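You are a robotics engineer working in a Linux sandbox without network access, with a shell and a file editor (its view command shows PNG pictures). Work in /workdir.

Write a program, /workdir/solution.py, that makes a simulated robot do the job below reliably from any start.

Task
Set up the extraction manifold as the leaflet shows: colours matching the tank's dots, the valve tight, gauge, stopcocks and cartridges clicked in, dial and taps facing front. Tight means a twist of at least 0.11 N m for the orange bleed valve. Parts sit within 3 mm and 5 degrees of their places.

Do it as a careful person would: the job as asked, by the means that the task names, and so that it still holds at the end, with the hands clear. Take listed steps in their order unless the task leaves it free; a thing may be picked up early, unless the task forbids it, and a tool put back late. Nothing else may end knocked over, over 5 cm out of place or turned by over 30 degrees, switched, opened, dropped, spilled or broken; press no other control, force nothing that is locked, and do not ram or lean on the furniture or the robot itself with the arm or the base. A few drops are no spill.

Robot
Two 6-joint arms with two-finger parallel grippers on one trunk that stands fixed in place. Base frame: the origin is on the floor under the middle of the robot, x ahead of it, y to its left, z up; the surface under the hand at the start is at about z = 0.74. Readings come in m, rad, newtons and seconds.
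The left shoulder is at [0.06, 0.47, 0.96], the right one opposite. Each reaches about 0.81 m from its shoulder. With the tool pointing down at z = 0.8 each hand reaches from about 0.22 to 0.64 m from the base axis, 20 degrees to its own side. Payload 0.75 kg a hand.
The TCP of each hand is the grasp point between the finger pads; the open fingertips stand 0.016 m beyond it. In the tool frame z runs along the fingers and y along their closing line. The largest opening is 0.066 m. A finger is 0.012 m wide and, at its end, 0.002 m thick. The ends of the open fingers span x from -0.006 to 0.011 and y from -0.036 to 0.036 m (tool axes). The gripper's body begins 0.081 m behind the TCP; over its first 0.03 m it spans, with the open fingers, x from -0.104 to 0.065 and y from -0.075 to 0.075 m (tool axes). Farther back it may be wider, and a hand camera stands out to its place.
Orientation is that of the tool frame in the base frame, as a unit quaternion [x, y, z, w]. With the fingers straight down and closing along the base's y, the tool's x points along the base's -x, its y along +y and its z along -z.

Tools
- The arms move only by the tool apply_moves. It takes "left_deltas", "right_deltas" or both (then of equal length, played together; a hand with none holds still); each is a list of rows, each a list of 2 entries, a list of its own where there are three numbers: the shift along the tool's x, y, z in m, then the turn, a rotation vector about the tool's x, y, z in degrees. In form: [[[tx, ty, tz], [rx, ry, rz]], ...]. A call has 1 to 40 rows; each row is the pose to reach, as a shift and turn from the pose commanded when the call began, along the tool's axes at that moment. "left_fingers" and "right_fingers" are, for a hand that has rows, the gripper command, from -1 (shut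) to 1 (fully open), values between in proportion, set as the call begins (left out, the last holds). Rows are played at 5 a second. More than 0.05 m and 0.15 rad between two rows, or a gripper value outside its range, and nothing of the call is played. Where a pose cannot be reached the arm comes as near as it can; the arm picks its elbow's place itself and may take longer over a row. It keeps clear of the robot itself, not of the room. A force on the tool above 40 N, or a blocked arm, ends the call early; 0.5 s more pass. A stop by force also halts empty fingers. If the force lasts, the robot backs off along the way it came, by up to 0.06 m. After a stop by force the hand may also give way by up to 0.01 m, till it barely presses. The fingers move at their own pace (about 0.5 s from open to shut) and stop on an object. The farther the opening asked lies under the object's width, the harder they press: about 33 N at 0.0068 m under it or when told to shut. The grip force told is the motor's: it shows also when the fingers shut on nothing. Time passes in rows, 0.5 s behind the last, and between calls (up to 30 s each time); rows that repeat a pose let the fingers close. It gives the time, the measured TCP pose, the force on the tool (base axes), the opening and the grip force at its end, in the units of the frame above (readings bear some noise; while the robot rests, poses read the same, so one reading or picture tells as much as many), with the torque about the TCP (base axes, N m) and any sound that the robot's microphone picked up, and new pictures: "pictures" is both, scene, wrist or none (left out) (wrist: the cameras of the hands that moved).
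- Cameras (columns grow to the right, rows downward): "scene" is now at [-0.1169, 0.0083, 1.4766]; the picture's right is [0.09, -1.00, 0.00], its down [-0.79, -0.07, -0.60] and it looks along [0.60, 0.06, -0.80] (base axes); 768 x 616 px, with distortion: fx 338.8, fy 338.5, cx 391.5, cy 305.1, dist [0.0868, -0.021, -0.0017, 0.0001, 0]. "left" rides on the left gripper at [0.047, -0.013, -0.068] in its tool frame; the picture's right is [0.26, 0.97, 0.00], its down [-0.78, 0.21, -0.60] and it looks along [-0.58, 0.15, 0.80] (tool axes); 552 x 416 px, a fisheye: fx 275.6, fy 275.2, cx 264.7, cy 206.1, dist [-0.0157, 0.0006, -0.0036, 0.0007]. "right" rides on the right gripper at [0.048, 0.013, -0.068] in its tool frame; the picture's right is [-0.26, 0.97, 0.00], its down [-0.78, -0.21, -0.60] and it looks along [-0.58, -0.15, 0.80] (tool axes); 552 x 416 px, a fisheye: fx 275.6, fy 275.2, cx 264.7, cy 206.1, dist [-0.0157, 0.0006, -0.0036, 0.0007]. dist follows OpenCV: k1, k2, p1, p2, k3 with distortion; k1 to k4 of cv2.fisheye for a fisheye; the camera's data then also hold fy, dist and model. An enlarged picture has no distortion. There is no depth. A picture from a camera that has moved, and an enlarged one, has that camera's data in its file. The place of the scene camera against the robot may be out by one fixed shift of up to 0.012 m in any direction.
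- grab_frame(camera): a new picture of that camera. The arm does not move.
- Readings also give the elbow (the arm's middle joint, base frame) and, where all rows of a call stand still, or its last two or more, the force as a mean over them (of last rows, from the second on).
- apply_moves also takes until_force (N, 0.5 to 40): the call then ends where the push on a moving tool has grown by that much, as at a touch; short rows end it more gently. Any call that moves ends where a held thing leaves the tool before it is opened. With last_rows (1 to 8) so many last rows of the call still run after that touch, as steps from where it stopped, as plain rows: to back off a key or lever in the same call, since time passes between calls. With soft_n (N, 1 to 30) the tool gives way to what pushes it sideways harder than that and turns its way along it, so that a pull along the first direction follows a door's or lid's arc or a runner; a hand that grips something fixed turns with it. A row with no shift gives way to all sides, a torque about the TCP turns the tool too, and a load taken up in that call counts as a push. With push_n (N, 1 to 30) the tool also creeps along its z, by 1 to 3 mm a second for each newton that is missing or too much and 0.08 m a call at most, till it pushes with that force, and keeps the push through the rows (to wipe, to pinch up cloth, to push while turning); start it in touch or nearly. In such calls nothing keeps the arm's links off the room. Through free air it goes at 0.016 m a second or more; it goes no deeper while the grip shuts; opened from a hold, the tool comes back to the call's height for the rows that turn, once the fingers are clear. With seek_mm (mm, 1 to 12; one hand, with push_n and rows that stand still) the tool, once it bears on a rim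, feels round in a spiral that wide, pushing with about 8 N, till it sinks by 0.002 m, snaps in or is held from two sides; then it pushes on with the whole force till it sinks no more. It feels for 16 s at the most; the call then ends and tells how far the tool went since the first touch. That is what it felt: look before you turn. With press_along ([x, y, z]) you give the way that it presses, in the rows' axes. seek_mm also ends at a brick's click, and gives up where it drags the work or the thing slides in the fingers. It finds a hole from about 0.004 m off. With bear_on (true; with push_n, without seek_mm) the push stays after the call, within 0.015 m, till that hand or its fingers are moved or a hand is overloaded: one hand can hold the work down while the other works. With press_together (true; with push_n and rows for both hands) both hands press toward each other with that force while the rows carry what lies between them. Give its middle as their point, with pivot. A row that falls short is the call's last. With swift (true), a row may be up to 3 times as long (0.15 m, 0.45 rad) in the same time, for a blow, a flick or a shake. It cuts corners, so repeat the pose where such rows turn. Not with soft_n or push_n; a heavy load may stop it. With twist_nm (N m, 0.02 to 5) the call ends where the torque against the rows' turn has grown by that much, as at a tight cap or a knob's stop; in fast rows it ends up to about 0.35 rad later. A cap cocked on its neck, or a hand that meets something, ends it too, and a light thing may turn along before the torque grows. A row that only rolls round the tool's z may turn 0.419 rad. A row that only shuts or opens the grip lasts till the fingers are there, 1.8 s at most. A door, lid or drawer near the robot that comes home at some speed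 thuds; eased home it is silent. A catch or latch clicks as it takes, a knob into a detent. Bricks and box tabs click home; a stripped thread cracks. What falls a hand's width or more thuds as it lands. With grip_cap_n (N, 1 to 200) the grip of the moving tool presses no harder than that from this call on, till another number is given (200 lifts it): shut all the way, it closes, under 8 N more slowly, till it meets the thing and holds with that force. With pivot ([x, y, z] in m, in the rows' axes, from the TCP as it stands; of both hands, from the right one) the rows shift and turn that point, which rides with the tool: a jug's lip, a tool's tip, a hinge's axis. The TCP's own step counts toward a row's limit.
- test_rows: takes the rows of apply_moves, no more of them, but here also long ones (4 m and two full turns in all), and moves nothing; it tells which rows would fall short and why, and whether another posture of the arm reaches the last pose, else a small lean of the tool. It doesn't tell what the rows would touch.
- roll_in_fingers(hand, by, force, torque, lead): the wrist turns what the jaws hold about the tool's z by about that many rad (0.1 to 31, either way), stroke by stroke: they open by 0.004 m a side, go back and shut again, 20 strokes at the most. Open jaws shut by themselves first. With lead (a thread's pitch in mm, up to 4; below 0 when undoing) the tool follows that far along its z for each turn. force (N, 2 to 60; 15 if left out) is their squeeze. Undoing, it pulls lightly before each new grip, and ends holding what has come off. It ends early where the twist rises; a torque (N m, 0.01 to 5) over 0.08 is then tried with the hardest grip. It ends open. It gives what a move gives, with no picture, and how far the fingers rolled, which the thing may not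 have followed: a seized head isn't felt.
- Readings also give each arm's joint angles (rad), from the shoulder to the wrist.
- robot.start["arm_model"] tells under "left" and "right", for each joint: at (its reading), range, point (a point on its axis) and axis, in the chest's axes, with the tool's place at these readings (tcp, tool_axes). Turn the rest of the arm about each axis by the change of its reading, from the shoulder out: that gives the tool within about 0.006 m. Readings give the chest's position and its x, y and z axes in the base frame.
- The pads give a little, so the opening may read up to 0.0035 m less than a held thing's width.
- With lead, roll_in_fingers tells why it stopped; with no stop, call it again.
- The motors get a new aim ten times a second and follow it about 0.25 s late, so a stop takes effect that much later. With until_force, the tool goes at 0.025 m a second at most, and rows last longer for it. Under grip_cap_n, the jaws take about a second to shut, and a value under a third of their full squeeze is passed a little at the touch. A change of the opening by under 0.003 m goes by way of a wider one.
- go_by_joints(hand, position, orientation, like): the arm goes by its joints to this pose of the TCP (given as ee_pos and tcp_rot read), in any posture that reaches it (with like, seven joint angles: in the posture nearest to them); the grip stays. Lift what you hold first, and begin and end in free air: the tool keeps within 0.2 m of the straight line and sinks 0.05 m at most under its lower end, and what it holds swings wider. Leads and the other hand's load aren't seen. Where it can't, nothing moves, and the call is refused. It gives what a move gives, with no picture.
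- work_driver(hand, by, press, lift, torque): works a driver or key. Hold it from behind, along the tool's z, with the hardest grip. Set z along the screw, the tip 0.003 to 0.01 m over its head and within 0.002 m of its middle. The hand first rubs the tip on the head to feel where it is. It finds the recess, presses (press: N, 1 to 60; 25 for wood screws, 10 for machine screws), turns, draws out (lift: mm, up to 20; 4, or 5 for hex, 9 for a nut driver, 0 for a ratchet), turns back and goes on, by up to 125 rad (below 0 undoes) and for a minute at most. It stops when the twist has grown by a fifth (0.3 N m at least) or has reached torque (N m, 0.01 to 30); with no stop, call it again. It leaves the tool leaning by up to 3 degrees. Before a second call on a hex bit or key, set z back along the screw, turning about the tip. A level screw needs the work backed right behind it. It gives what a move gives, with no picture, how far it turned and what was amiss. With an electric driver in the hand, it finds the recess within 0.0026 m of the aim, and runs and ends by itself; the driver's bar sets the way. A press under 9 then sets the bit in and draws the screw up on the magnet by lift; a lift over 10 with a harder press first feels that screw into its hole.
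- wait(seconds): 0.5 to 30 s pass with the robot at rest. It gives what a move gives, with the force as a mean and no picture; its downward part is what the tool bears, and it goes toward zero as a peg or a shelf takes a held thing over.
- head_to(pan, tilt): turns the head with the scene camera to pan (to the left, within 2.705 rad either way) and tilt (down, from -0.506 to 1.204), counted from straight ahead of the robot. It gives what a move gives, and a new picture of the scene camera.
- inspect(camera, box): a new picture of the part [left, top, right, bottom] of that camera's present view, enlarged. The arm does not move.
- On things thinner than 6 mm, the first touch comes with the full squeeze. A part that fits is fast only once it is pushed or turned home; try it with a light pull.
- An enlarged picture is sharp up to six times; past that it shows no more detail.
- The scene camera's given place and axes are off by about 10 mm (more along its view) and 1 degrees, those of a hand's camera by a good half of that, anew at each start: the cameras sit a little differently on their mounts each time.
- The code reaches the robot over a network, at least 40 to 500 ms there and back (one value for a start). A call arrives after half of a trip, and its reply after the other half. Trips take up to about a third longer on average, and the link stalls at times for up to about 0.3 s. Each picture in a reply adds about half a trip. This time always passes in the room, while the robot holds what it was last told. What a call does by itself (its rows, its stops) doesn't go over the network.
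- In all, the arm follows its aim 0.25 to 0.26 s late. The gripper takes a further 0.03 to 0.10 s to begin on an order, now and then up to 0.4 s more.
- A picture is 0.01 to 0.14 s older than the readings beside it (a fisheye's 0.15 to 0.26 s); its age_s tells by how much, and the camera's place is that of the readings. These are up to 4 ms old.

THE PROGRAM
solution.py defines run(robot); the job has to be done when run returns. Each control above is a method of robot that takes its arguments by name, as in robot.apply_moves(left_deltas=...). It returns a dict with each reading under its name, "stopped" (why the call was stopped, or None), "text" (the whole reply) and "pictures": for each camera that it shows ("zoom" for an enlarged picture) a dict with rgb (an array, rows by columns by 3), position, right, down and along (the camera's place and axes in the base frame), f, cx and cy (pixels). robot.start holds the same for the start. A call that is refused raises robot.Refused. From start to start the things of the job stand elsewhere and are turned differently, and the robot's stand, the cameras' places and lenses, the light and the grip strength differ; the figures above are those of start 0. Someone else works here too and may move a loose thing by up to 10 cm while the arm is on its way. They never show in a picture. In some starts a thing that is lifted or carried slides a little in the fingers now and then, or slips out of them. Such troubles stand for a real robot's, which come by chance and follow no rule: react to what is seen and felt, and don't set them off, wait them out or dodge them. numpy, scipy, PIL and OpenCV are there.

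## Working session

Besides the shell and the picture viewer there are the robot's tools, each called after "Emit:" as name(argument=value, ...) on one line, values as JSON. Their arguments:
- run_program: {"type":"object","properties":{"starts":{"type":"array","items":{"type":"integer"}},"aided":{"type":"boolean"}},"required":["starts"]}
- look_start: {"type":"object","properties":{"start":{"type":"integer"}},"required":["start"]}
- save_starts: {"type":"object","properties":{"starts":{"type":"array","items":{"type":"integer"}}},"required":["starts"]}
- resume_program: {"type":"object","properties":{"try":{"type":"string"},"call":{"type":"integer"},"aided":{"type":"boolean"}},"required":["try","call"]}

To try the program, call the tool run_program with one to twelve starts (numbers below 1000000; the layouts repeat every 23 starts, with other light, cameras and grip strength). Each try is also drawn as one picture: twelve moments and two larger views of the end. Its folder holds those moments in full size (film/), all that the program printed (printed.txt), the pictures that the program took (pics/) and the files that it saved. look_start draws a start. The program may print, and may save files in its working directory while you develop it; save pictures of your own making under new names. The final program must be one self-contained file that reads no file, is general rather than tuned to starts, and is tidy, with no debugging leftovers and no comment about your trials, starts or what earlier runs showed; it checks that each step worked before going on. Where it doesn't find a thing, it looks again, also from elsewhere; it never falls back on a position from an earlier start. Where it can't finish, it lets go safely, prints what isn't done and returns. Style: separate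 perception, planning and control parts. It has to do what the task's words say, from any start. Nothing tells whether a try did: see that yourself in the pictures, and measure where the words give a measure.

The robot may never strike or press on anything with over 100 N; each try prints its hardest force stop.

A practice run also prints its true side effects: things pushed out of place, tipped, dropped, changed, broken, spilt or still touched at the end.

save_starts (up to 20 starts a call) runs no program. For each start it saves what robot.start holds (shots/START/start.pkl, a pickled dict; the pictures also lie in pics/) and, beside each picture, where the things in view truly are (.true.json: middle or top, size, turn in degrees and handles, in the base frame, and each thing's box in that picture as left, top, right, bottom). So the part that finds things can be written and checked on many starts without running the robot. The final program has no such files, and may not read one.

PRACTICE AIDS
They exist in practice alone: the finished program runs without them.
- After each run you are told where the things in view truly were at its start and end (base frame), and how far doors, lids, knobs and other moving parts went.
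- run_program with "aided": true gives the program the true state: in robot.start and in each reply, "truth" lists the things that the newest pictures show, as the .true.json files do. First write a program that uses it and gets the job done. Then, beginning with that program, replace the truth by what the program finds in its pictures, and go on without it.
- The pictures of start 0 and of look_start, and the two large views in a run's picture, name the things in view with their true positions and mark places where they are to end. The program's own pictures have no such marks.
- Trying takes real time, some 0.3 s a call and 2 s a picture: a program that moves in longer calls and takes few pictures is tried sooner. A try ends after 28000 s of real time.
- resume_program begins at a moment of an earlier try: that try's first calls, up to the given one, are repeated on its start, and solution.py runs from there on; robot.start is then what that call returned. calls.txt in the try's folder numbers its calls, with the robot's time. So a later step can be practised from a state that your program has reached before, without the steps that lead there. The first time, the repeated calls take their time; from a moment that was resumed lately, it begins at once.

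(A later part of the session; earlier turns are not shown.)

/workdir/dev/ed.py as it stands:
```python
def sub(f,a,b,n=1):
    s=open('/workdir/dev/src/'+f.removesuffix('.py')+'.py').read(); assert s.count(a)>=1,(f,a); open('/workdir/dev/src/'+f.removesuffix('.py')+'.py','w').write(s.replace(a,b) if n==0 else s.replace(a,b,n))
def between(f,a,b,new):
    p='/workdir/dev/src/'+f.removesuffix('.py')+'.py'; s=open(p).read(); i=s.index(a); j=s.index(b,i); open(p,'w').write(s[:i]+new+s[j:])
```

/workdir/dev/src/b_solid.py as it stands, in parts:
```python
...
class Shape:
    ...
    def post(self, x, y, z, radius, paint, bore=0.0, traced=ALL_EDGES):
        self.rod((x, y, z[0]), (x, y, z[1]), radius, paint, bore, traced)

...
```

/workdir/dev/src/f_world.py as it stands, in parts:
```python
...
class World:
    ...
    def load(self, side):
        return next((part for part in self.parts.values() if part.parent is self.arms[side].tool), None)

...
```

```bash
cd /workdir; for r in 13 17 18; do dev/lm 048_start$r 7 150 | grep -v "l+s valve [0-9/,]* tank"; done; for r in 12 15 16 19; do grep tighten runs/048_start$r/log.txt | cut -c1-170; done
```

```text
== /workdir/runs/048_start13
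 tighten 302 ('left', 8, 10.291257918585082) 4 4 -1 3 -1 4 6 5 -0 5 4 7 2 9 3 3 -0 2 2 12 3 27 22 29 None
 hover 695 [-0. -0.3 12.1 -0. 0.2 0. ] inhand [1.6 -0.8 0. -1.2 -2. 1.8] w 21.5 calls 17
 lower -0.5 calls 8 off [0.6 -0.7]
 v106 ok 1/1 l+s lid 85/137,94/154 tank 100/38,100/60 f80 s1.2 [-0.1 0.1 0.4 0.1 0.4 0.1] 
SEATED 708 t 1216 lid misfit 1.1 -0.2 0.3 0.2
PLAN 708 red stopcock right final h 25 lean 50 pick 51@-94 put 50@46 0.0s
 v108 ok 1/1 r stopcock 79/112 tray 64/11 f0 s4.2 [0.8 -0.9 0.6 -0.5 0.1 -0.3] 
 v109 ok 1/1 r stopcock 78/121 f94 s1.1 [-0. -0.3 -0.2 0.9 -1.1 2.4] 
 TURNED red stopcock 0.0 0.89 -> 0.59
 v110 ok 1/2 r+s stopcock 82/100,0/0 lid 92/110,0/0 f85 s1.6 [-0.1 -0.1 -0. 0.1 -0.1 0. ]
 TURNED red stopcock 0.0 0.89 -> 0.67
 746  ['went: [0.0005, 0.0009, -0.0006]', 'heard: snap', 'sank; ']
 click calls 1 off [1.1 1.4 -0.5]
 v114 ok 1/1 r+s stopcock 83/103,0/0 lid 87/102,75/4 f88 s2.3 [-0.2 -0.9 0.3 0.2 -0.2 -1. ] 
SEATED 753 t 1286 red stopcock misfit 0.5 -0.1 1.4 -0.7
PLAN 753 yellow stopcock right final h 28 lean 50 pick 50@59 put 50@60 0.0s
 v116 ok 1/1 r stopcock 83/101 tray 0/0 f0 s1.3 [-0. 0.1 0.1 0.3 0.2 0.3] 
 v117 ok 1/1 r stopcock 88/111 f93 s1.5 [0.7 0.3 -0.3 1.2 0.2 3.5] 
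 TURNED yellow stopcock 0.0 0.86 -> 0.68
 v118 ok 1/2 r+s stopcock 81/90,0/0 lid 87/130,92/26 f74 s2.5 [0.1 -0.1 -0.1 -0.2 -0.1 -1.7]
 TURNED yellow stopcock 0.0 0.92 -> 0.81
PLAN 949 yellow stopcock left final h 17 lean 60 pick 61@13 put 61@16 2.1s
 v159 ok 1/1 l stopcock 77/62 cartridge 72/43 f50 s4.4 [-0.3 -0.1 0.2 -0.3 0.5 0.2] 
PRESS_HOME 953 yellow stopcock fast False misfit [0.4 0.4 0.1 -2.7]
 958  ['heard: snap, pop']
 963  ['went: [-0.0026, 0.0023, -0.0005]']
 964  ['went: [0.0, -0.0026, -0.0001]']
 click calls 6 off [-2.7 -0.5 -1. ]
MISHAP 964 yellow stopcock it did not click
== /workdir/runs/048_start17
 tighten 306 ('left', 8, 29.970168361622378) 10 5 6 7 -7 4 6 2 -3 9 -1 -0 4 3 3 -3 -3 -9 3 -2 6 39 36 34 None
 v135 ok 1/1 r+s stopcock 82/101,84/31 lid 91/118,88/32 f87 s2.1 [-0.3 -0.1 0.4 0.2 -1.3 -2.8] 
 home 
SEATED 890 t 1326 blue stopcock misfit 0.5 -0.1 1.8 -3.1
PLAN 890 red stopcock right final h 30 lean 60 pick 59@55 put 60@62 4.6s
 v137 ok 1/1 r stopcock 80/97 tray 100/19 f0 s5.4 [0.6 1. 0.9 0.5 -1. 2.1] 
 v138 ok 1/1 r stopcock 86/59 f93 s2.6 [-0.4 -2. -1.2 -6. 2.4 2.2] 
 v139 ok 1/1 r+s stopcock 85/94,61/23 lid 90/91,92/39 f100 s5.3 [-0.4 -0. -0.3 -2.8 2.9 -5.6] 
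MISHAP 908 red stopcock there is no room for the hand as it holds the part
== /workdir/runs/048_start18
 tighten 309 ('left', 8, 20.18923444880336) 7 9 2 4 6 1 -1 -2 5 3 -0 1 3 2 -4 6 -1 0 -1 -2 14 34 27 24 None
 v41 ok 1/1 r+s gauge 93/103,84/68 tank 76/123,88/40 f97 s1.6 [0.1 -0.1 0. -0. -0.1 0. ] 
 hover 334 [0.1 -0.2 15.9 -0.3 -0.2 0.2] inhand [-0.3 3.3 -1.2 3.3 0.9 0.3] w 19.0 calls 13
 335  ['went: [-0.0001, -0.0004, -0.0008]', 'heard: snap', 'sank; ']
 click calls 1 off [0.9 0.4 -1.3]
 v43 ok 1/1 r+s gauge 81/99,100/82 tank 88/82,97/29 f100 s2.8 [0. -0.3 0.5 1.2 -0.3 -0.5] 
SEATED 342 t 638 gauge misfit 1.0 -0.9 1.6 -0.7
PLAN 342 rack left final h 81 lean 40 pick 39@-171 put 40@-14 drop 4 0.7s
 v45 FAIL 1/2 l rack 7/91 tank 0/0 f0 s1.2 [0. 0. 0. 0. 0. 0.]
MISHAP 346 rack it is not seen where it was
 hover 748 [0.3 0.2 9.8 0. -0. -0.1] inhand [-0.5 -0.1 -2.2 -0.2 -0.3 -1.1] w 10.9 calls 13
 749  ['went: [0.0002, -0.0004, -0.0008]', 'heard: snap', 'sank; ']
 click calls 1 off [1.2 -0.7 -0.3]
 v135 ok 2/2 l+s stopcock 60/88,0/0 lid 74/98,0/0 f100 s2.1 [-1.9 -0.2 -1.7 -3. 7.7 -0.9]
SEATED 756 t 1197 yellow stopcock misfit 0.2 -2.0 7.4 -1.0
PLAN 756 green stopcock right final h 25 lean 50 pick 51@-87 put 50@46 0.1s
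 v137 ok 1/1 r stopcock 76/103 tray 100/31 f50 s3.4 [0. 0.3 -0.9 -0.7 -0.2 -0.6] 
MISHAP 765 green stopcock the fingers did not shut on it
 v138 ok 1/1 s tank 100/99 valve 93/27 s1.5 [-0.2 -0.2 0.1 -0. -0. 0. ] 
 v139 ok 1/1 s tray 90/221 s2.2 [0.3 -0.2 -0.2 -0.1 0.1 -0. ] 
 v140 ok 1/1 s mat 99/163 s0.9 [0.1 -0. 0. -0. -0. -0.1] 
 v141 ok 1/1 s lid 99/243 tank 100/111 stopcock 89/35 s0.8 [-0.3 -0. 0.2 -0. 0.1 0. ] 
SEATED 774 t 1223 lid misfit 0.8 0.2 0.2 0.0
 v142 ok 1/1 s stopcock 70/33 s0.2 [0. -0.1 0. -0. -0. -0.1] 
 v143 FAIL 1/1 s stopcock 2/43 s0.1 [0. 0. 0. 0. 0. 0.] 
  tighten call 259 ('left', 11, 20.065742886603175) 5 8 -5 0 2 1 4 1 1 0 -3 3 7 -0 -3 25 22 28 None
  tighten call 313 ('left', 8, 29.897540446861758) -7 -1 -4 -8 -8 -8 -3 -6 -2 2 -5 8 -4 2 1 2 -2 3 -2 -8 21 26 26 25 None
  tighten call 395 ('left', 5, 30.063661458376785) -2 -3 -8 -4 -15 -8 -10 -6 -13 -6 -7 -10 -8 -4 -7 -3 -9 -11 -10 -9 -10 -11 -14 3 -5 -6 -7 -7 -6 -9 -8 -9 -10 12 13 20 No
  tighten call 279 ('left', 10, 19.91563326589669) 8 2 2 4 2 1 2 -0 -3 2 -1 0 -1 0 1 -2 17 16 19 None
```

```bash
cd /workdir; export OPENBLAS_NUM_THREADS=1; PYTHONPATH=dev python3 - <<'E'
from ed import *
between('c_things','    s.post(0, 0, (4.7, 11), 3.9, BRASS)','    s.post(0, 0, (30.4, 30.45)','''    s.post(0, 0, (0.5, 2.6), 2, BRASS, traced=NO_EDGES)
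    s.post(0, 0, (2.6, 4.7), 3.3, BRASS, traced=NO_EDGES)
    s.post(0, 0, (4.7, 12.5), 3.8, BRASS)
    s.post(0, 0, (12.5, 16.3), 7.8, BRASS)
    s.post(0, 0, (16.3, 17.3), 11.8, ORANGE)
    s.post(0, 0, (17.3, 28.2), 12.85, ORANGE)
    s.post(0, 0, (28.2, 30.4), 11.5, ORANGE, traced=NO_EDGES)
''')
E
cat > dev/t_rack.py <<'E'
import sys,glob,pickle,numpy as np,os
for run in sys.argv[1:]:
  for d in sorted(glob.glob('/workdir/runs/'+run)):
    out=[];last=None
    for f in sorted(glob.glob(d+'/view*.pkl')):
        v=pickle.load(open(f,'rb')); t=v['things']
        if 'rack' in t and 'tank' in t:
            o=(np.linalg.inv(t['tank'])@t['rack'])[:3,3]*1000
            if abs(o[2]-14)<4 and np.hypot(*o[:2])<10 and (last is None or np.abs(o-last).max()>.4): out.append('v%s %s %.1f,%.1f'%(f[-7:-4],str(v['targets'][0])[:6],*o[:2])); last=o
    print(os.path.basename(d),' | '.join(out))
E
python3 dev/t_rack.py '048*' '046*'; dev/lg 048_start13 | awk '/PLAN.*rack/{f=1} /PLAN.* lid/{f=0} f' | cut -c1-150 | grep -v "inhand"
```

```text
048_start12 v049 rack 0.1,-0.6 | v059 yellow 0.6,-0.5 | v077 blue t 0.7,-0.7 | v081 blue t 0.8,-1.2
048_start13 v051 rack 1.0,-0.5 | v061 yellow 1.4,-0.5 | v072 yellow 2.2,-0.7 | v093 red tu 2.9,-1.2
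048_start14 v151 rack 0.5,-0.6 | v163 blue t 1.1,-0.9 | v169 yellow 1.7,-1.0 | v176 yellow 1.2,-0.9 | v195 tank 1.6,-0.9
048_start15 v051 rack 1.0,-0.0 | v072 yellow 1.8,-0.1 | v082 red tu 2.2,-0.1
048_start16 v062 rack 1.8,-0.8 | v070 rack 0.7,-0.3 | v094 green  1.6,-0.5
048_start17 v051 rack 1.2,-0.1 | v059 green  2.1,0.0 | v067 blue t 2.2,-0.7 | v093 red tu 2.7,-1.5
048_start18 v069 rack 0.1,0.5 | v081 blue t 0.5,0.3 | v087 yellow 1.0,0.3 | v094 yellow 0.6,0.5 | v098 yellow 1.2,-0.4 | v111 red tu 1.8,-0.4
048_start19 v049 rack 1.2,0.5 | v061 yellow 1.3,0.9 | v065 yellow 1.7,1.4 | v073 green  2.1,0.6
046_start102 v100 rack -0.0,-0.9 | v114 yellow 0.3,-0.5 | v120 green  0.7,-0.2 | v124 green  1.4,-0.2 | v132 blue t 2.5,-0.2
046_start103 v060 rack 0.3,-0.5 | v074 yellow 0.8,-0.6 | v076 yellow 0.4,-0.7 | v084 green  1.0,-0.7
046_start70 v056 rack 0.6,-0.5 | v064 red tu 0.5,0.0 | v072 yellow 0.7,0.5 | v082 blue t 1.2,0.1
046_start72 v075 rack 1.0,0.7 | v077 red tu 1.0,0.7 | v089 yellow 0.8,1.2 | v091 yellow 1.4,1.2 | v099 green  1.9,1.0 | v211 tank 2.3,1.0
046_start73 v051 rack 1.8,0.4 | v080 blue t 2.5,0.6
046_start75 v049 rack 0.9,0.0 | v057 green  1.3,0.6 | v065 blue t 2.0,0.5 | v078 yellow 3.1,0.2
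046_start76 v050 rack 1.3,-0.4 | v058 green  0.8,-0.5 | v075 yellow 1.3,-0.5 | v079 yellow 1.6,-1.3
046_start78 v054 rack 0.9,-0.4 | v062 green  0.5,-0.3 | v075 yellow 1.7,-0.4 | v083 blue t 1.8,-1.3 | v096 red tu 2.4,-1.3
PLAN call 335 rack left final h 81 lean 40 pick 40@-5 put 41@-30 gap 7.0 drop 4 0.8s
 v45 ok 1/1 l rack 97/87 f100 s1.7 [-0.1 0.3 0.1 0. 0.1 0.5] 
 v46 ok 1/1 l rack 87/85 f96 s0.3 [0.2 -0.4 -0. -0.2 0. 0.2] 
 v47 ok 1/1 l+s rack 89/83,75/123 tank 98/52,99/173 f53 s2.8 [-0.8 0.2 -0.1 0.2 0.6 -0. ] 
 v49 ok 1/1 l+s rack 88/83,74/117 tank 98/50,99/166 f53 s0.8 [0. 0. -0. 0. 0. 0.] 
 lower 0.9 calls 16 off [0.5 -0.6]
 v51 ok 1/1 l+s rack 85/54,82/73 tank 89/110,88/182 f90 s1.0 [0.4 0.2 0. -0.1 0.5 -0. ] 
SEATED call 397 t 751 real 1144 rack misfit 1.4 0.0 0.4 0.1
PLAN call 397 green tube right final h 68 lean 30 pick 30@30 put 30@31 gap 7.0 drop 7 1.0s
 v53 ok 1/1 r tube 100/106 tray 63/46 f50 s2.5 [-0.1 0.5 0.3 0.1 -0.1 0. ] 
 v54 ok 1/1 r tube 99/69 f84 s2.5 [-0.2 1.3 -0.4 0. -0.1 0.1] 
 v55 ok 1/1 r+s tube 95/98,100/6 rack 94/62,88/17 f85 s1.8 [-0.1 -0.1 -0.1 -0.1 0.1 -0. ] 
 v57 ok 1/1 r+s tube 94/99,100/5 rack 97/62,94/17 f83 s0.9 [-0.1 -0. 0. -0. 0. -0. ] 
 lower -0.8 calls 6 off [-0.8 0.7]
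 v59 ok 1/1 r+s tube 100/110,100/8 rack 96/24,90/10 f100 s1.2 [0.6 -0.4 1. 0.1 -0.3 0. ] 
SEATED call 438 t 824 real 1243 green tube misfit 0.8 1.0 0.3 0.0
PLAN call 438 yellow tube right to [0.38 0. ] tilt 0 h 68 lean 10 pick 10@30 put 10@60 gap 7.0 2.5s
 v61 ok 1/1 r tube 100/126 tray 86/36 f50 s4.0 [-0.1 -0.6 0.4 -0.1 -0.4 0. ] 
 v62 ok 1/1 r tube 94/67 f92 s0.6 [0.1 1.1 0.1 0.8 0.1 0. ] 
 v63 ok 1/1 r tube 96/67 f100 s0.4 [0. -0.2 0. -0.2 -0. -0. ] 
 lower -1.5 calls 6 off [0.1 1.3]
 v64 ok 1/1 r+s tube 98/121,100/29 f100 s1.3 [0.5 0.9 0.5 -0.4 -0.3 0. ] 
PLAN call 470 yellow tube left final h 68 lean 30 pick 30@-75 put 30@1 gap 7.0 0.6s
 v66 ok 1/1 l tube 97/114 f0 s1.7 [-0.6 0. 0.7 -0.2 0.1 -0. ] 
 v67 ok 1/1 l tube 91/66 f92 s1.4 [0.1 -0.9 -0.2 -0.4 0.5 -0. ] 
 v68 ok 1/1 l+s tube 93/112,65/26 rack 100/58,94/17 f82 s2.3 [0.3 0.3 0. 0. -0.2 0. ] 
 v70 ok 1/1 l+s tube 92/112,62/24 rack 100/58,94/17 f82 s1.4 [0.1 0. 0. -0. -0.1 0. ] 
 lower 0.7 calls 10 off [0.7 -0.2]
 v72 ok 1/1 l+s tube 99/110,72/36 rack 100/23,64/14 f100 s1.7 [0.2 0.2 0.7 0.2 -0.2 0. ] 
SEATED call 515 t 933 real 1394 yellow tube misfit 0.1 1.3 0.1 0.0
PLAN call 515 blue tube right final h 68 lean 40 pick 40@-270 put 40@-14 gap 7.0 drop 7 2.2s
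 v74 ok 1/1 r tube 100/107 tray 88/68 f50 s2.8 [-0.4 -0. 0.2 0.1 -0.1 0. ] 
 v75 ok 1/1 r tube 95/65 f79 s0.8 [0.1 1.2 -0.2 0.5 -0.1 0. ] 
 v76 ok 1/1 r+s tube 80/99,0/0 rack 100/41,89/18 f60 s1.9 [0. -0.3 -0.1 -0.1 -0. -0. ] 
 v78 ok 1/1 r+s tube 81/99,0/0 rack 100/46,82/17 f68 s0.9 [0.1 -0. -0. -0. -0.1 0. ] 
 lower -0.3 calls 6 off [0.4 -0.4]
 v80 ok 1/1 r+s tube 100/77,0/0 rack 72/25,100/6 f80 s1.3 [0.4 0.2 0.9 0.2 0.2 -0. ] 
SEATED call 560 t 1000 real 1492 blue tube misfit 0.5 0.9 0.2 0.0
PLAN call 560 red tube right to [0.38 0. ] tilt 0 h 68 lean 10 pick 10@15 put 10@60 gap 7.0 4.2s
 v82 ok 1/1 r tube 100/122 tray 91/35 f50 s1.9 [0.3 -0.2 0.2 -0. -0.2 -0. ] 
 v83 ok 1/1 r tube 93/59 f94 s0.8 [2.1 0.7 -0.3 0.7 -1.8 -0. ] 
 v84 ok 1/1 r tube 93/60 f94 s0.5 [0.1 -0.1 -0.1 -0.1 -0. 0. ] 
 lower -1.3 calls 6 off [0.5 0.9]
 v85 ok 1/1 r+s tube 100/127,100/26 f100 s1.7 [-0.5 -0. 0.7 -0.4 -0. -0. ] 
PLAN call 592 red tube left final h 68 lean 30 pick 30@-75 put 30@15 gap 7.0 1.0s
 v87 ok 1/1 l tube 94/116 f50 s1.6 [-0.5 0.1 0.4 -0.2 0.3 -0. ] 
 v88 ok 1/1 l tube 95/76 f92 s2.0 [-0.3 -1.9 0.1 -0.5 0.9 -0. ] 
 v89 ok 1/1 l+s tube 92/110,100/24 rack 93/42,88/17 f86 s1.9 [0.3 0.2 -0.1 0.2 -0.2 0. ] 
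 v91 ok 1/1 l+s tube 91/110,100/21 rack 96/46,88/17 f86 s0.7 [0.1 -0. -0. -0. -0.1 -0. ] 
 lower 0.8 calls 10 off [0.4 -1.3]
 v93 ok 1/1 l+s tube 98/112,100/29 rack 97/30,76/17 f100 s1.1 [0. -0.2 0.4 -0. -0.1 0. ] 
SEATED call 637 t 1114 real 1656 red tube misfit 1.1 1.2 0.4 0.0
```

```bash
cd /workdir; ls; ls dev; wc -l dev/src/*.py; free -m; nproc
```

```text
dev
mosaics
pics
runs
shots
solution.py
start0
__pycache__
build
e5.py
ed.py
fake.py
lg
lib.py
lm
mont.py
old
ortho.py
shapecal.py
showlog.py
src
src_042
src_044
src_046
src_048
src_before_batch
t_big.py
t_find.py
t_flip.py
t_gauge.py
t_mat.py
t_paint.py
t_pairs.py
t_plan.py
t_prof.py
t_prof2.py
t_rack.py
t_sup.py
t_tray.py
t_valve.py
t_wide.py
t_yaw.py
tp
truth.py
x3.py
x4.py
   181 dev/src/a_geom.py
   149 dev/src/b_solid.py
   233 dev/src/c_things.py
   424 dev/src/d_fit.py
   108 dev/src/d_search.py
    72 dev/src/e1_arm.py
    39 dev/src/e2_eyes.py
   235 dev/src/f_world.py
   198 dev/src/f_zfind.py
   345 dev/src/g_plan.py
   186 dev/src/h_hand.py
   510 dev/src/i_job.py
  2680 total
               total        used        free      shared  buff/cache   available
Mem:            3984         343        1797          13        2096        3641
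Swap:              0           0           0
2
```

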